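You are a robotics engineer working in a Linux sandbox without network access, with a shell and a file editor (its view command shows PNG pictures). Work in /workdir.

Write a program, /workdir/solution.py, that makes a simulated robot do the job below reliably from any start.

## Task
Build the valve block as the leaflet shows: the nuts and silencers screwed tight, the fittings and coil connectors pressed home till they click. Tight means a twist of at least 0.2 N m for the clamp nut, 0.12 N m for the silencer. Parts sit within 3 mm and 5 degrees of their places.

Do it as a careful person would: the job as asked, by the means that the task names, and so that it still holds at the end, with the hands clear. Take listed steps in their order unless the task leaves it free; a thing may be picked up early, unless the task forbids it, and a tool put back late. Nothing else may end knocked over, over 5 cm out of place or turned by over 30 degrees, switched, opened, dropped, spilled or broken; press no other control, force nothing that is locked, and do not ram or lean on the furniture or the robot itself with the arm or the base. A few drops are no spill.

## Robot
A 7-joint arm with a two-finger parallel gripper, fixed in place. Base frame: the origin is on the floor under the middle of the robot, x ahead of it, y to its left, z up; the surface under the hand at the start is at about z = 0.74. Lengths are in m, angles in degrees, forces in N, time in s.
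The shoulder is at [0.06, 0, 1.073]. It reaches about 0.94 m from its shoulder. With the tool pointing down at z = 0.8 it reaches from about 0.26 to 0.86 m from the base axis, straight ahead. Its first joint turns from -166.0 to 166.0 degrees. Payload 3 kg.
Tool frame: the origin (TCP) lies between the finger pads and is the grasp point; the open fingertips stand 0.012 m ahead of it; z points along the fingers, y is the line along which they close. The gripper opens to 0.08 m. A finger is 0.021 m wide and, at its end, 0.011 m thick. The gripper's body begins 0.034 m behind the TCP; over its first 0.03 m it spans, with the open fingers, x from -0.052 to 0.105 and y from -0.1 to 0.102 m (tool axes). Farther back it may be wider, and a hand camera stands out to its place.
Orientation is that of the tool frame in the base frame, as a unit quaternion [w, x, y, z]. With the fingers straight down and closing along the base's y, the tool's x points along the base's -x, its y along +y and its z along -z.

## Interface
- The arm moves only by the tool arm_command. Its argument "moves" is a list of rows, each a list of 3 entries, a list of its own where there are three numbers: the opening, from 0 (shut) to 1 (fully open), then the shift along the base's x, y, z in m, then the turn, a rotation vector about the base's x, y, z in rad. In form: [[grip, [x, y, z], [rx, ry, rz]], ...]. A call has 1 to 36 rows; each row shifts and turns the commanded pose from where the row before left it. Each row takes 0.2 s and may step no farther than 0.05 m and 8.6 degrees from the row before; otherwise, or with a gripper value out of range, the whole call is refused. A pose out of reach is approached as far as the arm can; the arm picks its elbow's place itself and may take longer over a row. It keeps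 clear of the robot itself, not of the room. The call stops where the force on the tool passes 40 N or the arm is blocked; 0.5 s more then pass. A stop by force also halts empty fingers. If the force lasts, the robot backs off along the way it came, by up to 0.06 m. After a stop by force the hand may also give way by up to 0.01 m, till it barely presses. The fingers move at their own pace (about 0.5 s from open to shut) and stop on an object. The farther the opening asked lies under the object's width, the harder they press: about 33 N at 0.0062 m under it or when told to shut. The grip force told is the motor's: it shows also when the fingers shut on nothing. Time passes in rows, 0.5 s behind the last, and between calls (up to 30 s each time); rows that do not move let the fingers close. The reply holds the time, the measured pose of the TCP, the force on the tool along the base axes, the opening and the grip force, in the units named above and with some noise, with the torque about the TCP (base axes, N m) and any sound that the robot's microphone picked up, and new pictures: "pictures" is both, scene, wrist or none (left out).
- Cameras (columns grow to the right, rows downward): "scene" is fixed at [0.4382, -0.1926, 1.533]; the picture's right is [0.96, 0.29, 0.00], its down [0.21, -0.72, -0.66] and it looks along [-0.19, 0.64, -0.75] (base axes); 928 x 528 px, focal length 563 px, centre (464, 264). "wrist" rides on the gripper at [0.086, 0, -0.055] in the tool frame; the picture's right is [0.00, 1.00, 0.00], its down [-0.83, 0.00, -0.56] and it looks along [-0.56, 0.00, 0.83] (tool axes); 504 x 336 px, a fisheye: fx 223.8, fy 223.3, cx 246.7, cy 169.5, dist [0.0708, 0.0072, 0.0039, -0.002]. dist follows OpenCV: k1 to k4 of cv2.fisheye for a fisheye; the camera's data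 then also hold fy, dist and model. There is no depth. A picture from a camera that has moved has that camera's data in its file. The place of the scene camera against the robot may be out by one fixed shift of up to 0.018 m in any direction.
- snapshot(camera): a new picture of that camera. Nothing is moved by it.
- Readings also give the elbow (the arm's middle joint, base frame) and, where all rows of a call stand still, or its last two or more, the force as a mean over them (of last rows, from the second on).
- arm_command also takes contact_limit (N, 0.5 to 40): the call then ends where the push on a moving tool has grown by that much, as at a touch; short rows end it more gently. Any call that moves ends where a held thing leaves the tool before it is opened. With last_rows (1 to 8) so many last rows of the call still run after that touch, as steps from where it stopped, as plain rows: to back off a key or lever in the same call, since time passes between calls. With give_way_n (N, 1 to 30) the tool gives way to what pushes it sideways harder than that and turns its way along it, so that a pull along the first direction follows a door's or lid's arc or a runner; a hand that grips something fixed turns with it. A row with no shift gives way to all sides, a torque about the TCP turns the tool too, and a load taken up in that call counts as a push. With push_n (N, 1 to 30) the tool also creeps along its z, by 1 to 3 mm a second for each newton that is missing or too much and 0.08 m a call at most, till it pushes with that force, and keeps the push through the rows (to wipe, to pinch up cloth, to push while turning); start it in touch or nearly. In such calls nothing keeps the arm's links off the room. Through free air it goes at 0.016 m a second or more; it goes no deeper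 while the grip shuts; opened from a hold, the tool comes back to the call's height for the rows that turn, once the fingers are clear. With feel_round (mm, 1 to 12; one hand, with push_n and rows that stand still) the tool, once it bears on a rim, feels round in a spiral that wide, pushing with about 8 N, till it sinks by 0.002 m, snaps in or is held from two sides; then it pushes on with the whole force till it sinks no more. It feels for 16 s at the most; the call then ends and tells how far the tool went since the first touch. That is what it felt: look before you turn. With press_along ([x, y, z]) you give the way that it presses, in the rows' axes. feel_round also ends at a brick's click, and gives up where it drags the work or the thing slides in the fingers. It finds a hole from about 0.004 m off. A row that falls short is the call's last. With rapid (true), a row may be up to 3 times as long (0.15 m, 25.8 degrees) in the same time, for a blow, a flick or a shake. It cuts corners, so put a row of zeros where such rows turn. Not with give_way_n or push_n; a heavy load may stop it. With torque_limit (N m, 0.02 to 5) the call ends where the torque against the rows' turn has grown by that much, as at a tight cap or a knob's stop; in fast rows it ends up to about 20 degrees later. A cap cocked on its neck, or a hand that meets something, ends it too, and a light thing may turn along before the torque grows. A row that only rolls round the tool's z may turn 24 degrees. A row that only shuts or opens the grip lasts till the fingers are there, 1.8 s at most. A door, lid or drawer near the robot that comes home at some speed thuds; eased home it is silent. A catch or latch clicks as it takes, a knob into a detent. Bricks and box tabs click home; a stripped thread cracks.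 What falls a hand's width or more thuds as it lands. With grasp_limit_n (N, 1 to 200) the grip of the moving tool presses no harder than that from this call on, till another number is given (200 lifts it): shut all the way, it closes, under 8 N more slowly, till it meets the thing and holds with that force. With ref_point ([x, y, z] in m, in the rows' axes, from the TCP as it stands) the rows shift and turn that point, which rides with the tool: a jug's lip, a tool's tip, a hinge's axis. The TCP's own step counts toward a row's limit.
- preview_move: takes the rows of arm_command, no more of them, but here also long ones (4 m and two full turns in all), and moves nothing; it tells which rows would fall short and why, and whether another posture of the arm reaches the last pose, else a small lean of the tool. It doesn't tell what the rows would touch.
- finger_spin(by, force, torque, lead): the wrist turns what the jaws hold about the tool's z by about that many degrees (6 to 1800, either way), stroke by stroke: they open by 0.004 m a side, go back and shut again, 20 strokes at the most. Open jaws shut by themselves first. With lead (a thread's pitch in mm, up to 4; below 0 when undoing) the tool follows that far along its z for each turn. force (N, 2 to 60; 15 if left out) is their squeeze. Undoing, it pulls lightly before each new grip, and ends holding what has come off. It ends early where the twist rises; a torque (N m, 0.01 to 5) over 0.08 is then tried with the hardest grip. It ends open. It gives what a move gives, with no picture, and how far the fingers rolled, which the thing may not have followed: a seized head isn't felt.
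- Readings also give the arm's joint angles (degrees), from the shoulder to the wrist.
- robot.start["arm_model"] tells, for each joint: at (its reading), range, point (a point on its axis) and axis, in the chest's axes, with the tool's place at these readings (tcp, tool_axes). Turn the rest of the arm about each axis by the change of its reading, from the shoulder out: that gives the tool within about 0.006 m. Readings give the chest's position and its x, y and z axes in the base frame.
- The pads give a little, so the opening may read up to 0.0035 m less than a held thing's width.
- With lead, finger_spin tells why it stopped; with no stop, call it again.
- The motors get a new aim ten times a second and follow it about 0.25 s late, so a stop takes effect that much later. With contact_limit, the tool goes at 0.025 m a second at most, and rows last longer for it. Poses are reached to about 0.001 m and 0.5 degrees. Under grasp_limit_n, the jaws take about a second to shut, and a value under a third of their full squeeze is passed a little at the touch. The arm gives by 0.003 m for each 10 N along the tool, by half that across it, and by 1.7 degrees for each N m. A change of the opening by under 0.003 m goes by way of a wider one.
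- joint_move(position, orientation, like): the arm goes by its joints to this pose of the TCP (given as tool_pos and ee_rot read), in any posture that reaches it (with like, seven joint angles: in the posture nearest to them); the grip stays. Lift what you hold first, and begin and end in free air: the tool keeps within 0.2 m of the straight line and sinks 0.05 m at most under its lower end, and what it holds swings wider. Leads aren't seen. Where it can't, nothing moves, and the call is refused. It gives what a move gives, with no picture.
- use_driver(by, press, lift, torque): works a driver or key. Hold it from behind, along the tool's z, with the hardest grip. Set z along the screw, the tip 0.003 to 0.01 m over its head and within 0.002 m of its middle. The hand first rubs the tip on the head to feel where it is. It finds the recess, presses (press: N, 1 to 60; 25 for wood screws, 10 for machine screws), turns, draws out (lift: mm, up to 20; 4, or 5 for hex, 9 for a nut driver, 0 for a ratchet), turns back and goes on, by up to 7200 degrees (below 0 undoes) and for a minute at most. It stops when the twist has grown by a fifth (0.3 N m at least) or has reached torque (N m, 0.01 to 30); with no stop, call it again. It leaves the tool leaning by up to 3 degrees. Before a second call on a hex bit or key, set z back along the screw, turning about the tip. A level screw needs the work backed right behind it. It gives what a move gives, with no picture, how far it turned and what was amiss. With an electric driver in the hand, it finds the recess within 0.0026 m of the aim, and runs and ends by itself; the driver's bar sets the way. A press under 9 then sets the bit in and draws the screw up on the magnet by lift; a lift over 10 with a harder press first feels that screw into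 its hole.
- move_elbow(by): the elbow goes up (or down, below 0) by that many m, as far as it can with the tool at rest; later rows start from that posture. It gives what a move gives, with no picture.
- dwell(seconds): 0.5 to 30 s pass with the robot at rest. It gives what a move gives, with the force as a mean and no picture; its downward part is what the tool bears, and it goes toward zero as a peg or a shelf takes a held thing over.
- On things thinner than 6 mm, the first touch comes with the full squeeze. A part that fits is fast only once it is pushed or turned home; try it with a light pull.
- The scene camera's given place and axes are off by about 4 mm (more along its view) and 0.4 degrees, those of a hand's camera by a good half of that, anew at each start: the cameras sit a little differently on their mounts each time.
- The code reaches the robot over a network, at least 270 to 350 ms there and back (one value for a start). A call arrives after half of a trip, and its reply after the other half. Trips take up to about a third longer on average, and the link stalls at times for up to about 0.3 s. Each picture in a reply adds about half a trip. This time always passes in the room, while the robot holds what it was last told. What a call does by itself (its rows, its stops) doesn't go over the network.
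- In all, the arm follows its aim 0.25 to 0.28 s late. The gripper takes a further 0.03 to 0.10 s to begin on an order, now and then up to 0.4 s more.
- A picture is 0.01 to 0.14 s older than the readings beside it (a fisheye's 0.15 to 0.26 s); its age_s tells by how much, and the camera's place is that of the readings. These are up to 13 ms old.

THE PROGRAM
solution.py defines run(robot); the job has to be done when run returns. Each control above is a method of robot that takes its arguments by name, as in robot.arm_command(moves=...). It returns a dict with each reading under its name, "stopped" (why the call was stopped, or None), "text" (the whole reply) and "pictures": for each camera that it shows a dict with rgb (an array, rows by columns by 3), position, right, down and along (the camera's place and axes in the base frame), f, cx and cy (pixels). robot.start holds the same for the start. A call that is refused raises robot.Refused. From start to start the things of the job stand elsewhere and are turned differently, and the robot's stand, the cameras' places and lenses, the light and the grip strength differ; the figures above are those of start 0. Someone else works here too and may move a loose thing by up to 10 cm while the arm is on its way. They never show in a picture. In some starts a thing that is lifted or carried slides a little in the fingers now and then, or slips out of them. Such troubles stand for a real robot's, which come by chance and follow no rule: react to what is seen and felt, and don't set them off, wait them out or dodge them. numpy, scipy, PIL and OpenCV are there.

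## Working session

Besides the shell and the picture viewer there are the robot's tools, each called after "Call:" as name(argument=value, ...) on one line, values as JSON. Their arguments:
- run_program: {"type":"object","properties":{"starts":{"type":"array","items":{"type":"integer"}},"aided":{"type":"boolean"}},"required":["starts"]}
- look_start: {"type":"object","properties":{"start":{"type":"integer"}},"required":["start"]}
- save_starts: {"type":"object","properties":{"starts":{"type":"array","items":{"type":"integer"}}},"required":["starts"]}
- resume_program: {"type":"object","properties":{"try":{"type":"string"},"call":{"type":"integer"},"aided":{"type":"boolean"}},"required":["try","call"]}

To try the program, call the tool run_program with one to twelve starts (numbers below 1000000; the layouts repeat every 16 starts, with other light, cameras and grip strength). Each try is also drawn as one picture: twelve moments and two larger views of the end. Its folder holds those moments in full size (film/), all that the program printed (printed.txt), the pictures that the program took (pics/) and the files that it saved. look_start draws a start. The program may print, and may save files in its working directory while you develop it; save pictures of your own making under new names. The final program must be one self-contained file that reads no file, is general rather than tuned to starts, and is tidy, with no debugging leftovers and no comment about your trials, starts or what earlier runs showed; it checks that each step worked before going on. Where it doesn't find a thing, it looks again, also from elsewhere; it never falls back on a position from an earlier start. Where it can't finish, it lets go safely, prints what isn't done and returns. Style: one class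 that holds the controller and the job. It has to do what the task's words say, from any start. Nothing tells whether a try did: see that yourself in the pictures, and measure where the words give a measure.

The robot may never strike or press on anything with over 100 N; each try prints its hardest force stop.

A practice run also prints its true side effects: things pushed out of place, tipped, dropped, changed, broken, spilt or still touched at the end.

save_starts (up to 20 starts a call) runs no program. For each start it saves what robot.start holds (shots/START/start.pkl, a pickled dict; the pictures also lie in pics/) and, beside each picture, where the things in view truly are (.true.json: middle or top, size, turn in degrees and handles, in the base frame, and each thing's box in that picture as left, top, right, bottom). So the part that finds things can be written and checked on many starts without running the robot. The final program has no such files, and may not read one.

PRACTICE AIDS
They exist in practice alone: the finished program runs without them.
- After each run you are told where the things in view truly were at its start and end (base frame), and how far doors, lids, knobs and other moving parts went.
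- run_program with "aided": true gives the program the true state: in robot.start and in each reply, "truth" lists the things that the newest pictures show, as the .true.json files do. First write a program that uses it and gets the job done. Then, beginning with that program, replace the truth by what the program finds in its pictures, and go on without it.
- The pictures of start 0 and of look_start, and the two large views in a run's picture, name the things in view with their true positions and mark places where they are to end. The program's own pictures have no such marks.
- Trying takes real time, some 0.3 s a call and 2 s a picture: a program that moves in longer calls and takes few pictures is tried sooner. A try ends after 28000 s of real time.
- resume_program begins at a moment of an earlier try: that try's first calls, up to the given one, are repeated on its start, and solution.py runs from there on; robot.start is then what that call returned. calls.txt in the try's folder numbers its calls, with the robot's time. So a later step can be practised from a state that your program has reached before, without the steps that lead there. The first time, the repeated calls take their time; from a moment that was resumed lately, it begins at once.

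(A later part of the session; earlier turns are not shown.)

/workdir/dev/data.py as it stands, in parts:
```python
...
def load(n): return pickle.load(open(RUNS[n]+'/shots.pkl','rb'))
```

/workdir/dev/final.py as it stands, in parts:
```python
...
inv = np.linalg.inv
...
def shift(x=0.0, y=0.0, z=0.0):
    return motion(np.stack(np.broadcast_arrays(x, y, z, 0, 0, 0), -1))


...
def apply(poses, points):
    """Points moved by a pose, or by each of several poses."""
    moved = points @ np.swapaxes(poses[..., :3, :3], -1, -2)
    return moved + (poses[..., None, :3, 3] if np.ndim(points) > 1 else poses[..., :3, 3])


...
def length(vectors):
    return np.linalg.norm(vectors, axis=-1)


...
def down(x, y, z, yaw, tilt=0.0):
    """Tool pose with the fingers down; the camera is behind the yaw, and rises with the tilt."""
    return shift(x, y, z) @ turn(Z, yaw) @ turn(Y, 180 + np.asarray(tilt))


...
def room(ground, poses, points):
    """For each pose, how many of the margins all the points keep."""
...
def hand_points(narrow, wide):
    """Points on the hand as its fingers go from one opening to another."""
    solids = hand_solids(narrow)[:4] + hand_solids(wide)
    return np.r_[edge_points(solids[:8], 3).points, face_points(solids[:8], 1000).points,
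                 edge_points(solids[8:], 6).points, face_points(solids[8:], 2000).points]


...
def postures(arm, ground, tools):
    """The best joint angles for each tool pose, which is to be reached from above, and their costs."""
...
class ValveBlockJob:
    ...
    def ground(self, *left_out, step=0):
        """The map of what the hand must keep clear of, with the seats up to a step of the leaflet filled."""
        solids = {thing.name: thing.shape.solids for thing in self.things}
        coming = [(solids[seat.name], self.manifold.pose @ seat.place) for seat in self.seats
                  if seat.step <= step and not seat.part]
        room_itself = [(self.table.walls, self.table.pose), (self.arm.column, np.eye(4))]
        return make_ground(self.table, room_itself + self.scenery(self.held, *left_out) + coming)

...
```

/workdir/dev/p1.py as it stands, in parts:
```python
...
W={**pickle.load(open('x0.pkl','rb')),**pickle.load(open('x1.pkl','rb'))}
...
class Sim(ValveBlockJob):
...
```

```bash
cd /workdir/dev; export OMP_NUM_THREADS=1; python3 p1.py "range(0,16,2)" > /tmp/a.txt 2>&1 & python3 p1.py "range(1,16,2)" > /tmp/b.txt 2>&1; wait; cat /tmp/a.txt /tmp/b.txt | cut -c1-330
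```

```text
0 67s [(17, 'blue valve', 'PARK'), (35, 'clamp bar', 'PARK'), (8, 'connector', '')] maxz 150
2 88s [(17, 'blanking block', 'PARK'), (37, 'clamp bar', 'PARK'), (8, 'nut', '')] maxz 150
4 53s [(18, 'blue valve', 'PARK'), (22, 'clamp bar', 'PARK')] maxz 150
6 49s [(11, 'green valve', ''), (99, 'no way to take hold of the clamp bar')] maxz 150
8 46s [(99, 'no way to take hold of the blanking block')] maxz 150
10 75s [(24, 'clamp bar', 'PARK'), (21, 'blue valve', 'PARK')] maxz 150
12 56s [(34, 'clamp bar', 'PARK')] maxz 150
14 45s [(32, 'clamp bar', 'PARK')] maxz 150
1 66s [(17, 'silencer', ''), (19, 'blue valve', 'PARK'), (26, 'clamp bar', 'PARK')] maxz 150
3 18s [(99, 'a part is missing')] maxz 130
5 81s [(45, 'silencer', 'PARK'), (19, 'silencer', ''), (20, 'clamp bar', 'PARK'), (22, 'green valve', 'PARK')] maxz 150
7 44s [(8, 'connector', '')] maxz 150
9 48s [(68, 'fitting', 'PARK'), (99, 'a goal is out of reach')] maxz 150
11 94s [(45, 'silencer', 'PARK'), (17, 'silencer', ''), (10, 'red valve', ''), (11, 'green valve', ''), (25, 'clamp bar', 'PARK'), (8, 'connector', ''), (12, 'connector', '')] maxz 180
13 67s [(29, 'blue valve', 'PARK')] maxz 150
15 73s [(29, 'green valve', 'PARK'), (32, 'clamp bar', 'PARK')] maxz 150
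```

```bash
cd /workdir/dev; export OMP_NUM_THREADS=1; (python3 p2.py 6 "clamp bar"; python3 p2.py 8 "blanking block"; python3 p2.py 9 fitting) 2>&1 | cut -c1-260;  python3 p1.py "[9]" v | tail -5 | cut -c1-300
```

```text
shoulder [164, -530, 333]
clamp bar [11, 104, 0] tilt 1.0 cost inf
  near [('manifold', [0, 0, 0]), ('rest', [20, 135, 0]), ('red valve', [-145, 135, 0]), ('nut', [119, 222, 0]), ('connector', [-27, 197, 0]), ('blanking block', [-95, 200, 0])]
  all 0 with room; plan inf
  fixed only 0 with room; plan inf
shoulder [108, -448, 333]
blanking block [-287, 316, 0] tilt 1.0 cost inf
  near [('connector', [-219, 166, 0])]
  all 62 with room; plan inf
    w 22.0 1.0 lean 20.0 room 3 [0. 0. 0. 0. 0. 0. 0.] inf wrist dist 841.0 True
    w 22.0 1.0 lean 20.0 room 3 [0. 0. 0. 0. 0. 0. 0.] inf wrist dist 841.0 True
    w 22.0 2.5 lean 10.0 room 4 [0. 0. 0. 0. 0. 0. 0.] inf wrist dist 877.0 True
  fixed only 62 with room; plan inf
    w 22.0 1.0 lean 20.0 room 3 [0. 0. 0. 0. 0. 0. 0.] inf wrist dist 841.0 True
    w 22.0 1.0 lean 20.0 room 3 [0. 0. 0. 0. 0. 0. 0.] inf wrist dist 841.0 True
    w 22.0 2.5 lean 10.0 room 4 [0. 0. 0. 0. 0. 0. 0.] inf wrist dist 877.0 True
shoulder [265, -280, 333]
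fitting [-72, 189, 0] tilt 1.0 cost 0.015473111478567699
fitting [168, -107, 0] tilt 1.0 cost 6.449873197132448
fitting [37, 206, 0] tilt 1.0 cost 0.16066304240628732
9 62s ^215 ^215 
  fitting [168, -107, 0] c68.0 w14+16 l40 r4 PARK q[  0. 163.  20.  43.] ^100 ^115 parked [-195, 124, 0] 1.0 ^115 
  silencer [279, 160, 0] c0.5 w24+16 l0 r5 q[  0. 146.  -0.  11.] ^100 ^130 put l0 r4 ^100 span 124 ^130 
  silencer [293, 292, 0] c6.0 w24+16 l10 r5 q[  0. 126.  20.  12.] ^100 ^150 put l10 r5 FAIL a goal is out of reach
```

```bash
cd /workdir/dev; python3 - <<'EOF'
import cv2,numpy as np
ims=[cv2.imread(f'../shots/{n}/pics/000_scene.png') for n in (6,8,9,11)]
cv2.imwrite('../pics/s.png',np.vstack([np.hstack(ims[:2]),np.hstack(ims[2:])]))
EOF
```

```text
(no output)
```

View /workdir/pics/s.png

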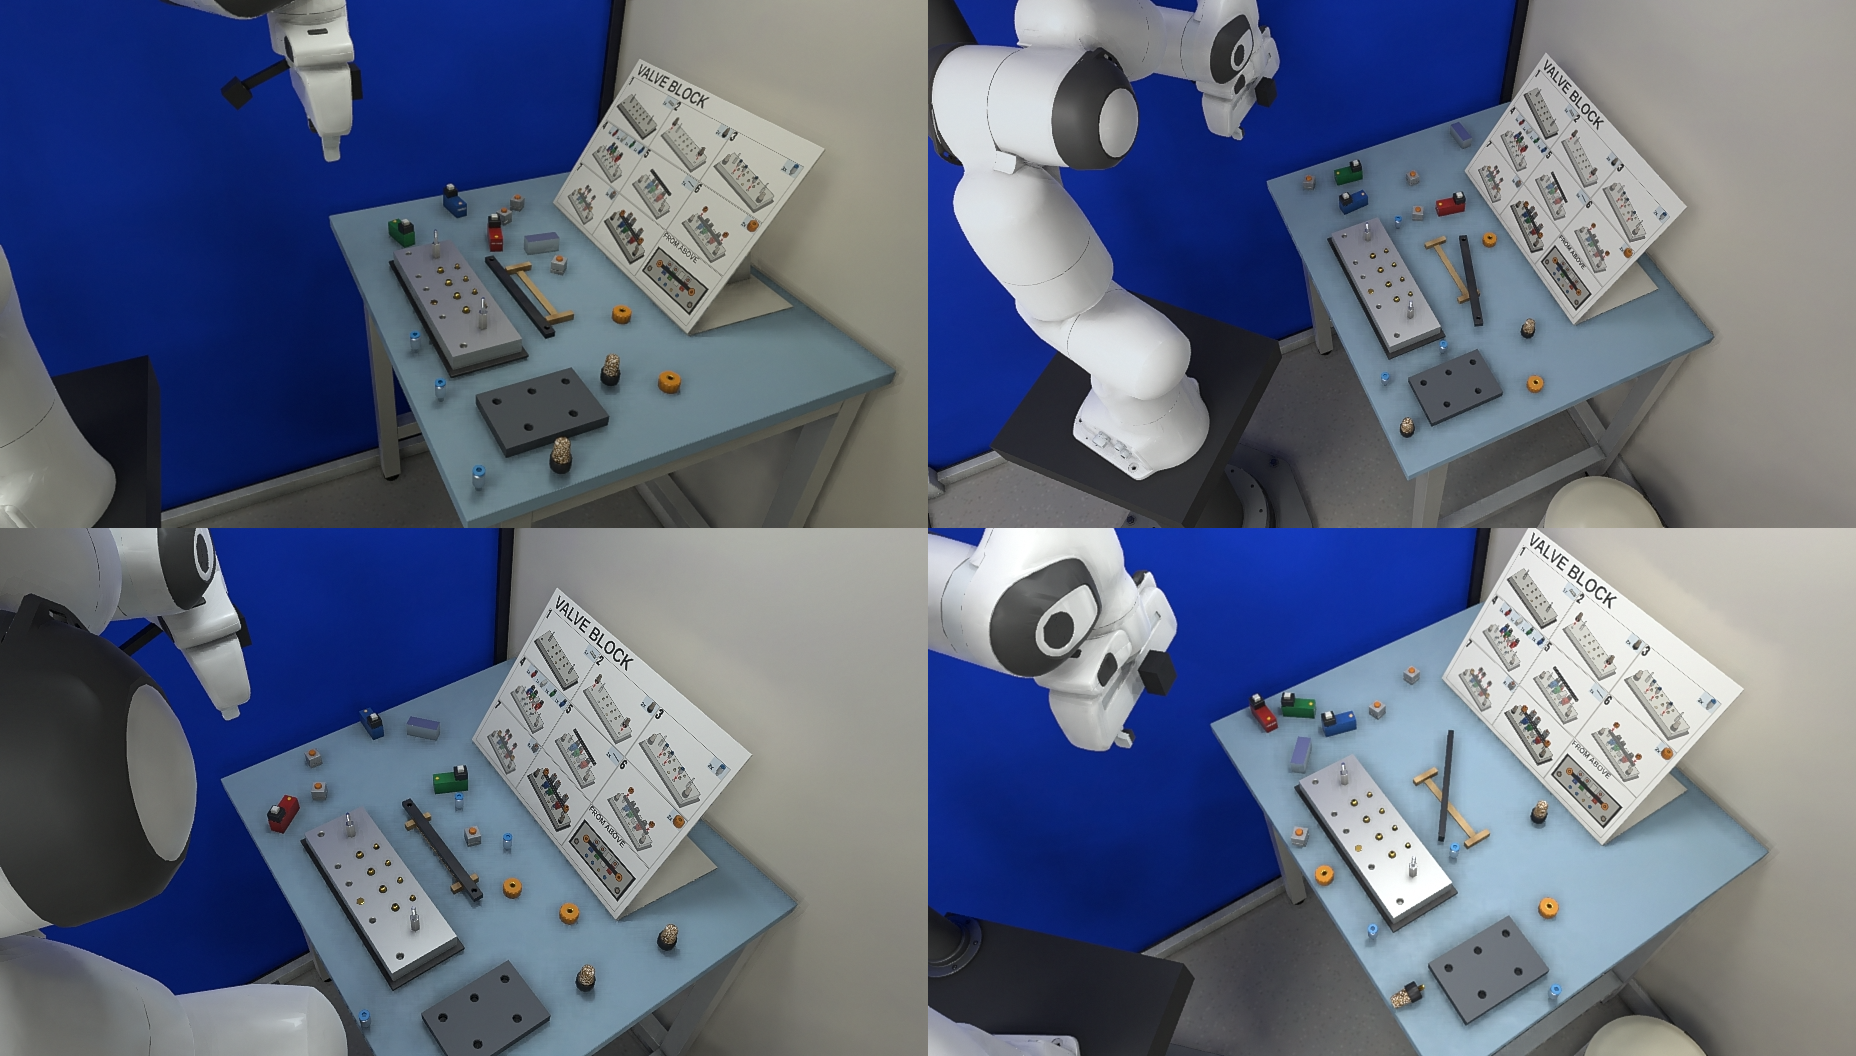

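```bash
cd /workdir/dev; export OMP_NUM_THREADS=1; cat > p3.py <<'EOF'
import sys; sys.argv=['','[]']
from p1 import *
def world(n):
    j=Sim(Record(start=pickle.load(open(f'../shots/{n}/start.pkl','rb')))); j.table,th=W[n]; j.log=[]; j.worst=[]
    for nm,P,q in th: [t for t in j.things if t.name==nm and t.pose is None][0].pose=P
    return j,{t.name:t for t in j.things}
if __name__=='__main__':
    j,T=world(6); print('6 rest in bar frame',(inv(T['clamp bar'].pose)@T['rest'].pose)[:2].round(2))
    j,T=world(8); b=T['blanking block']; print('8 blank in table frame',(inv(j.table.pose)@b.pose)[:2].round(2),j.table.width,'leaflet',(inv(j.table.pose)@T['leaflet'].pose)[:2].round(2), 'shoulder',apply(inv(j.table.pose),j.arm.pivots[0]).round())
    g=j.ground(b); hp=hand_points(22,38)
    for skew in -30,-15,0,15,30:
      for flip in 0,180:
        tools=b.pose@down(0,0,16,90+flip+skew,np.arange(-60,61,10))@shift(0,0,-7)
        q,c=postures(j.arm,g,tools)
        print(skew,flip,' '.join(f'{r}/{d:.0f}/{x:.0f}' for r,d,x in zip(room(g,tools,hp),length(tools[:,:3,3]-200*tools[:,:3,2]-j.arm.pivots[0]),c)))
    j,T=world(9); g=j.ground()
    for z in 53,85:
        tools=j.manifold.pose@down(121.3,-29.4,z,np.arange(0,360,30)); q,c=postures(j.arm,g,tools); print(np.c_[q,c].round())
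EOF
python3 p3.py
```

```text
6 rest in bar frame [[ 1.00e+00  1.00e-02  0.00e+00  9.41e+00]
 [-1.00e-02  1.00e+00 -0.00e+00  3.08e+01]]
8 blank in table frame [[-4.0000e-02 -1.0000e+00  0.0000e+00 -2.8578e+02]
 [ 1.0000e+00 -4.0000e-02 -0.0000e+00  4.3144e+02]] 695.2439633368172 leaflet [[  1.    -0.    -0.    15.57]
 [  0.     1.     0.   398.44]] shoulder [ 106. -334.  333.]
-30 0 0/751/2 0/758/1 0/771/1 0/789/1 0/812/inf 0/838/inf 4/866/inf 0/896/inf 0/926/inf 0/956/inf 0/984/inf 0/1010/inf 0/1034/inf
-30 180 0/1034/inf 0/1010/inf 0/984/inf 0/956/inf 0/926/inf 0/896/inf 0/866/inf 0/838/inf 0/812/inf 0/789/inf 0/771/2 0/758/2 0/751/2
-15 0 0/786/3 0/789/2 0/796/inf 0/809/inf 0/825/inf 4/844/inf 5/866/inf 2/890/inf 0/915/inf 0/940/inf 0/964/inf 0/986/inf 0/1007/inf
-15 180 0/1007/inf 0/986/inf 0/964/inf 0/940/inf 0/915/inf 0/890/inf 0/866/inf 0/844/inf 0/825/inf 0/809/inf 0/796/inf 0/789/2 0/786/3
0 0 0/828/inf 0/826/inf 0/827/inf 0/832/inf 0/841/inf 0/852/inf 0/866/inf 1/883/inf 0/900/inf 0/918/inf 0/937/inf 0/955/inf 0/973/inf
0 180 0/973/inf 0/955/inf 0/937/inf 0/918/inf 0/900/inf 0/883/inf 0/866/inf 0/852/inf 3/841/inf 0/832/inf 0/827/inf 0/826/inf 0/828/inf
15 0 0/873/inf 0/866/inf 0/861/inf 0/859/inf 0/859/inf 0/861/inf 0/866/inf 1/874/inf 0/883/inf 0/894/inf 0/906/inf 0/919/inf 0/933/inf
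15 180 0/933/inf 0/919/inf 0/906/inf 0/894/inf 0/883/inf 0/874/inf 0/866/inf 0/861/inf 3/859/inf 0/859/inf 0/861/inf 0/866/inf 0/873/inf
30 0 0/918/inf 0/906/inf 0/895/inf 0/885/inf 0/877/inf 0/871/inf 0/866/inf 0/865/inf 0/865/inf 0/868/inf 0/873/inf 0/880/inf 0/889/inf
30 180 0/889/inf 0/880/inf 0/873/inf 0/868/inf 0/865/inf 0/865/inf 0/866/inf 0/871/inf 4/877/inf 0/885/inf 0/895/inf 0/906/inf 0/918/inf
[[ 0.  0.  0.  0.  0.  0.  0. inf]
 [ 0.  0.  0.  0.  0.  0.  0. inf]
 [ 0.  0.  0.  0.  0.  0.  0. inf]
 [ 0.  0.  0.  0.  0.  0.  0. inf]
 [ 0.  0.  0.  0.  0.  0.  0. inf]
 [ 0.  0.  0.  0.  0.  0.  0. inf]
 [ 0.  0.  0.  0.  0.  0.  0. inf]
 [ 0.  0.  0.  0.  0.  0.  0. inf]
 [ 0.  0.  0.  0.  0.  0.  0. inf]
 [ 0.  0.  0.  0.  0.  0.  0. inf]
 [ 0.  0.  0.  0.  0.  0.  0. inf]
 [ 0.  0.  0.  0.  0.  0.  0. inf]]
[[ 0.  0.  0.  0.  0.  0.  0. inf]
 [ 0.  0.  0.  0.  0.  0.  0. inf]
 [ 0.  0.  0.  0.  0.  0.  0. inf]
 [ 0.  0.  0.  0.  0.  0.  0. inf]
 [ 0.  0.  0.  0.  0.  0.  0. inf]
 [ 0.  0.  0.  0.  0.  0.  0. inf]
 [ 0.  0.  0.  0.  0.  0.  0. inf]
 [ 0.  0.  0.  0.  0.  0.  0. inf]
 [ 0.  0.  0.  0.  0.  0.  0. inf]
 [ 0.  0.  0.  0.  0.  0.  0. inf]
 [ 0.  0.  0.  0.  0.  0.  0. inf]
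 [ 0.  0.  0.  0.  0.  0.  0. inf]]
```

```bash
cd /workdir; ls; ls dev src runs; cat dev/build.sh; cat dev/tail.py; wc -l src/*
```

```text
dev
m.py
pics
runs
shots
solution.py
src
start0
dev:
ab.sh
base.py
build.sh
calib.pkl
cam.py
core.py
data.py
e1.py
e2.py
e3.py
e4.py
e5.py
ed.py
final.py
fit0.py
layouts.pkl
layouts.py
lib.py
old_solution.py
p1.py
p2.py
p3.py
px.npy
sheet.py
short.sh
t1.py
t2.py
t3.py
t4.py
t5.py
t6.py
t7.py
t8.py
t9.py
tail.py
u1.py
u2.py
u3.py
u4.py
u5.py
v1.py
v2.py
v3.py
v4.py
v5.py
v6.py
view.py
w0.pkl
w1.pkl
worlds.pkl
x0.pkl
x1.pkl

runs:
003_start11
004_start0
005_start0
006_start1
008_start17
009_start17
010_start17
011_start15
012_start15
012_start31
012_start47
012_start63
013_start15
013_start31
014_start15
014_start47
014_start63
014_start79
014_start95
015_start15
015_start63
015_start79
015_start95
016_start0
016_start1
016_start2
016_start3
016_start4
016_start5
016_start6
016_start7
017_start10
017_start12
017_start13
017_start14
017_start27
017_start31
017_start8
017_start9
018_start0
018_start2
018_start4
019_start2

src:
a_geometry.py
b_models.py
c_vision0.py
d_vision1.py
e_vision2.py
f_arm.py
g_plan.py
h_job.py
cd /workdir; cat src/[a-h]_*.py > dev/final.py
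if [ "$1" = final ]; then cp dev/final.py solution.py; else cat dev/final.py dev/tail.py $1 > solution.py; fi


# ---- development logging (not part of the final program) ----
import pickle as _pickle, time as _time, traceback as _traceback, sys as _sys
_Job = ValveBlockJob
def _f(v, n=1): return '[' + ' '.join(f'{x:.{n}f}' for x in np.ravel(v)) + ']'
class ValveBlockJob(_Job):
    depth, count = 0, 0
    def say(s, *a):
        if not hasattr(s, 'out'): s.out = open('log.txt', 'a')
        print(' ' * s.depth + ' '.join(map(str, a)), file=s.out, flush=True)
    def rel(s, P):
        M = s.manifold.pose if s.manifold.pose is not None else np.eye(4)
        P = inv(M) @ P
        return _f(P[:3, 3]) + f' lean {np.degrees(np.arccos(np.clip(abs(P[2,2]),0,1))):.0f}{"v" if P[2,2] < 0 else "^"} yaw {np.degrees(np.arctan2(P[1,1], P[0,1])) - 90:.1f}'
    def call(s, control, **a):
        try: return super().call(control, **a)
        finally:
            s.count += 1; n = s.now
            m = a.get('moves'); mv = f'{len(m)}x {_f(np.sum([r[1] for r in m], 0) * 1000)} r{np.degrees(length(np.sum([r[2] for r in m], 0))):.0f} g{m[0][0] * 80:.0f}' if m else ''
            lim = ' '.join(f'{k[:5]}={v}' for k, v in a.items() if k not in ('moves', 'position', 'orientation', 'like', 'press_along'))
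            extra = ' | '.join(l[:150] for l in n['text'].split('\n') if not l.startswith(('t:', 'tool_pos', 'force', 'torque', 'width', 'grasp_f', 'chest', 'elbow', 'pictures', 'joints allow', 'stops so', 'joint angles', 'ee_rot', 'stopped')))
            s.say(f'#{s.count} {n["t"]:.0f}s {control[:5]} {mv} {lim} -> {s.rel(s.tool)} F{_f(n["force"])} Tz{n["torque"][2]:.2f} w{n["width"] * 1000:.1f} g{n["grasp_force"]:.0f}', 'STOP ' + str(n['stopped'])[:45] if n['stopped'] else '', extra.replace("the force on the tool changed by as much as was asked; the commanded pose now lies on the row's line, as far along as the tool got", 'TOUCH'))
    def state(s):
        return dict(count=s.count, mount=s.mount, tool=s.tool, aim=s.aim, width=s.now['width'], q=s.now['joint angles'], step=s.step,
                    table=s.table and vars(s.table), held=s.held and [t is s.held for t in s.things].index(True), grasp=s.grasp,
                    things=[(t.name, t.pose, t.seat and [k is t.seat for k in s.seats].index(True)) for t in s.things], done=[k.done for k in s.seats])
    def look(s):
        s.count += 1; view = super().look(); view.count = s.count
        with open('looks.pkl', 'ab') as f: _pickle.dump(s.state(), f)
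        s.say(f'#{s.count} look'); return view
    def come_over_table(s):
        s.count += 1
        _pickle.dump({k: v for k, v in s.robot.start.items() if k != 'pictures'}, open('start.pkl', 'wb'))
        return super().come_over_table()
def _describe(s, x):
    if isinstance(x, Record) and hasattr(x, 'shape'): return x.name + (' ' + s.rel(x.pose) if x.pose is not None else '')
    if isinstance(x, Record) and hasattr(x, 'cost'):
        return f'plan {x.part.name} cost {x.cost:.1f} seats {x.seats}' + (f' w{x.width:.0f}/{x.opening:.0f} at {s.rel(x.start @ x.grasp)}' if x.cost < np.inf else '')
    if isinstance(x, Record) and hasattr(x, 'place'): return f'seat {x.name} {x.place[0, 3]:.0f}'
    if isinstance(x, (bool, np.bool_, float, str)): return f'{x:.3f}' if isinstance(x, float) else str(x)
    return ''
def _wrap(name):
    def method(s, *a, **k):
        s.say(f'>{name}', *(_describe(s, x) for x in a)); s.depth += 1; t0 = _time.process_time(); r = None
        try:
            r = getattr(_Job, name)(s, *a, **k); return r
        except RuntimeError as e:
            if not hasattr(e, 'told'): e.told = True; s.say('MISHAP', e)
            raise
        finally:
            s.depth -= 1
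            if name == 'survey':
                for t in s.things: s.say('   ', _describe(s, t), '' if t.pose is None else _f(apply(t.pose, t.shape.middle) + 740 * Z, 0))
            if name in ('refit_held', 'pick') and s.held: s.say('  grasp', _f(inv(s.grasp)[:3, 3]), _f(inv(s.grasp)[:3, 2], 3))
            if name in _TOLD or r is not None: s.say(f'<{name}', _describe(s, r), *(_describe(s, x) for x in a[:1] if name in _TOLD), f'cpu {_time.process_time() - t0:.1f}')
    setattr(ValveBlockJob, name, method)
_TOLD = ('inspect', 'refit', 'survey', 'get_bearings', 'move')
for _n in 'get_bearings survey inspect refit refit_held plan choose pick park holds_fast press_home insert check_seated screw twist move let_go topple check_block'.split():
    if hasattr(_Job, _n): _wrap(_n)
_settle = settle
def settle(shape, poses, views, *a, **k):
    m = _settle(shape, poses, views, *a, **k)
    who = _sys._getframe(1)
    while who.f_code.co_name.startswith('<'): who = who.f_back
    if who.f_code.co_name != 'identify': _job.say(f'  settle q{m.quality:.2f} seen{m.seen:.2f} moved {_f(m.pose[:3, 3] - poses[0][:3, 3])} {_f(spin(poses[0], m.pose))}')
    return m
_identify = identify
def identify(shape, near, views, chance):
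    m = _identify(shape, near, views, chance); _job.say(f'  identify q{m.quality:.2f} seen{m.seen:.2f}', _job.rel(m.pose)); return m
def run(robot):
    global _job
    _job = ValveBlockJob(robot)
    try: _job.finish()
    except Exception: _job.say(_traceback.format_exc()); print(_traceback.format_exc()[-600:])
    print(f't {_job.now["t"]:.0f} calls {_job.count} cpu {_time.process_time():.0f}')
  151 src/a_geometry.py
  141 src/b_models.py
   40 src/c_vision0.py
   88 src/d_vision1.py
  215 src/e_vision2.py
  170 src/f_arm.py
  116 src/g_plan.py
  657 src/h_job.py
 1578 total
```

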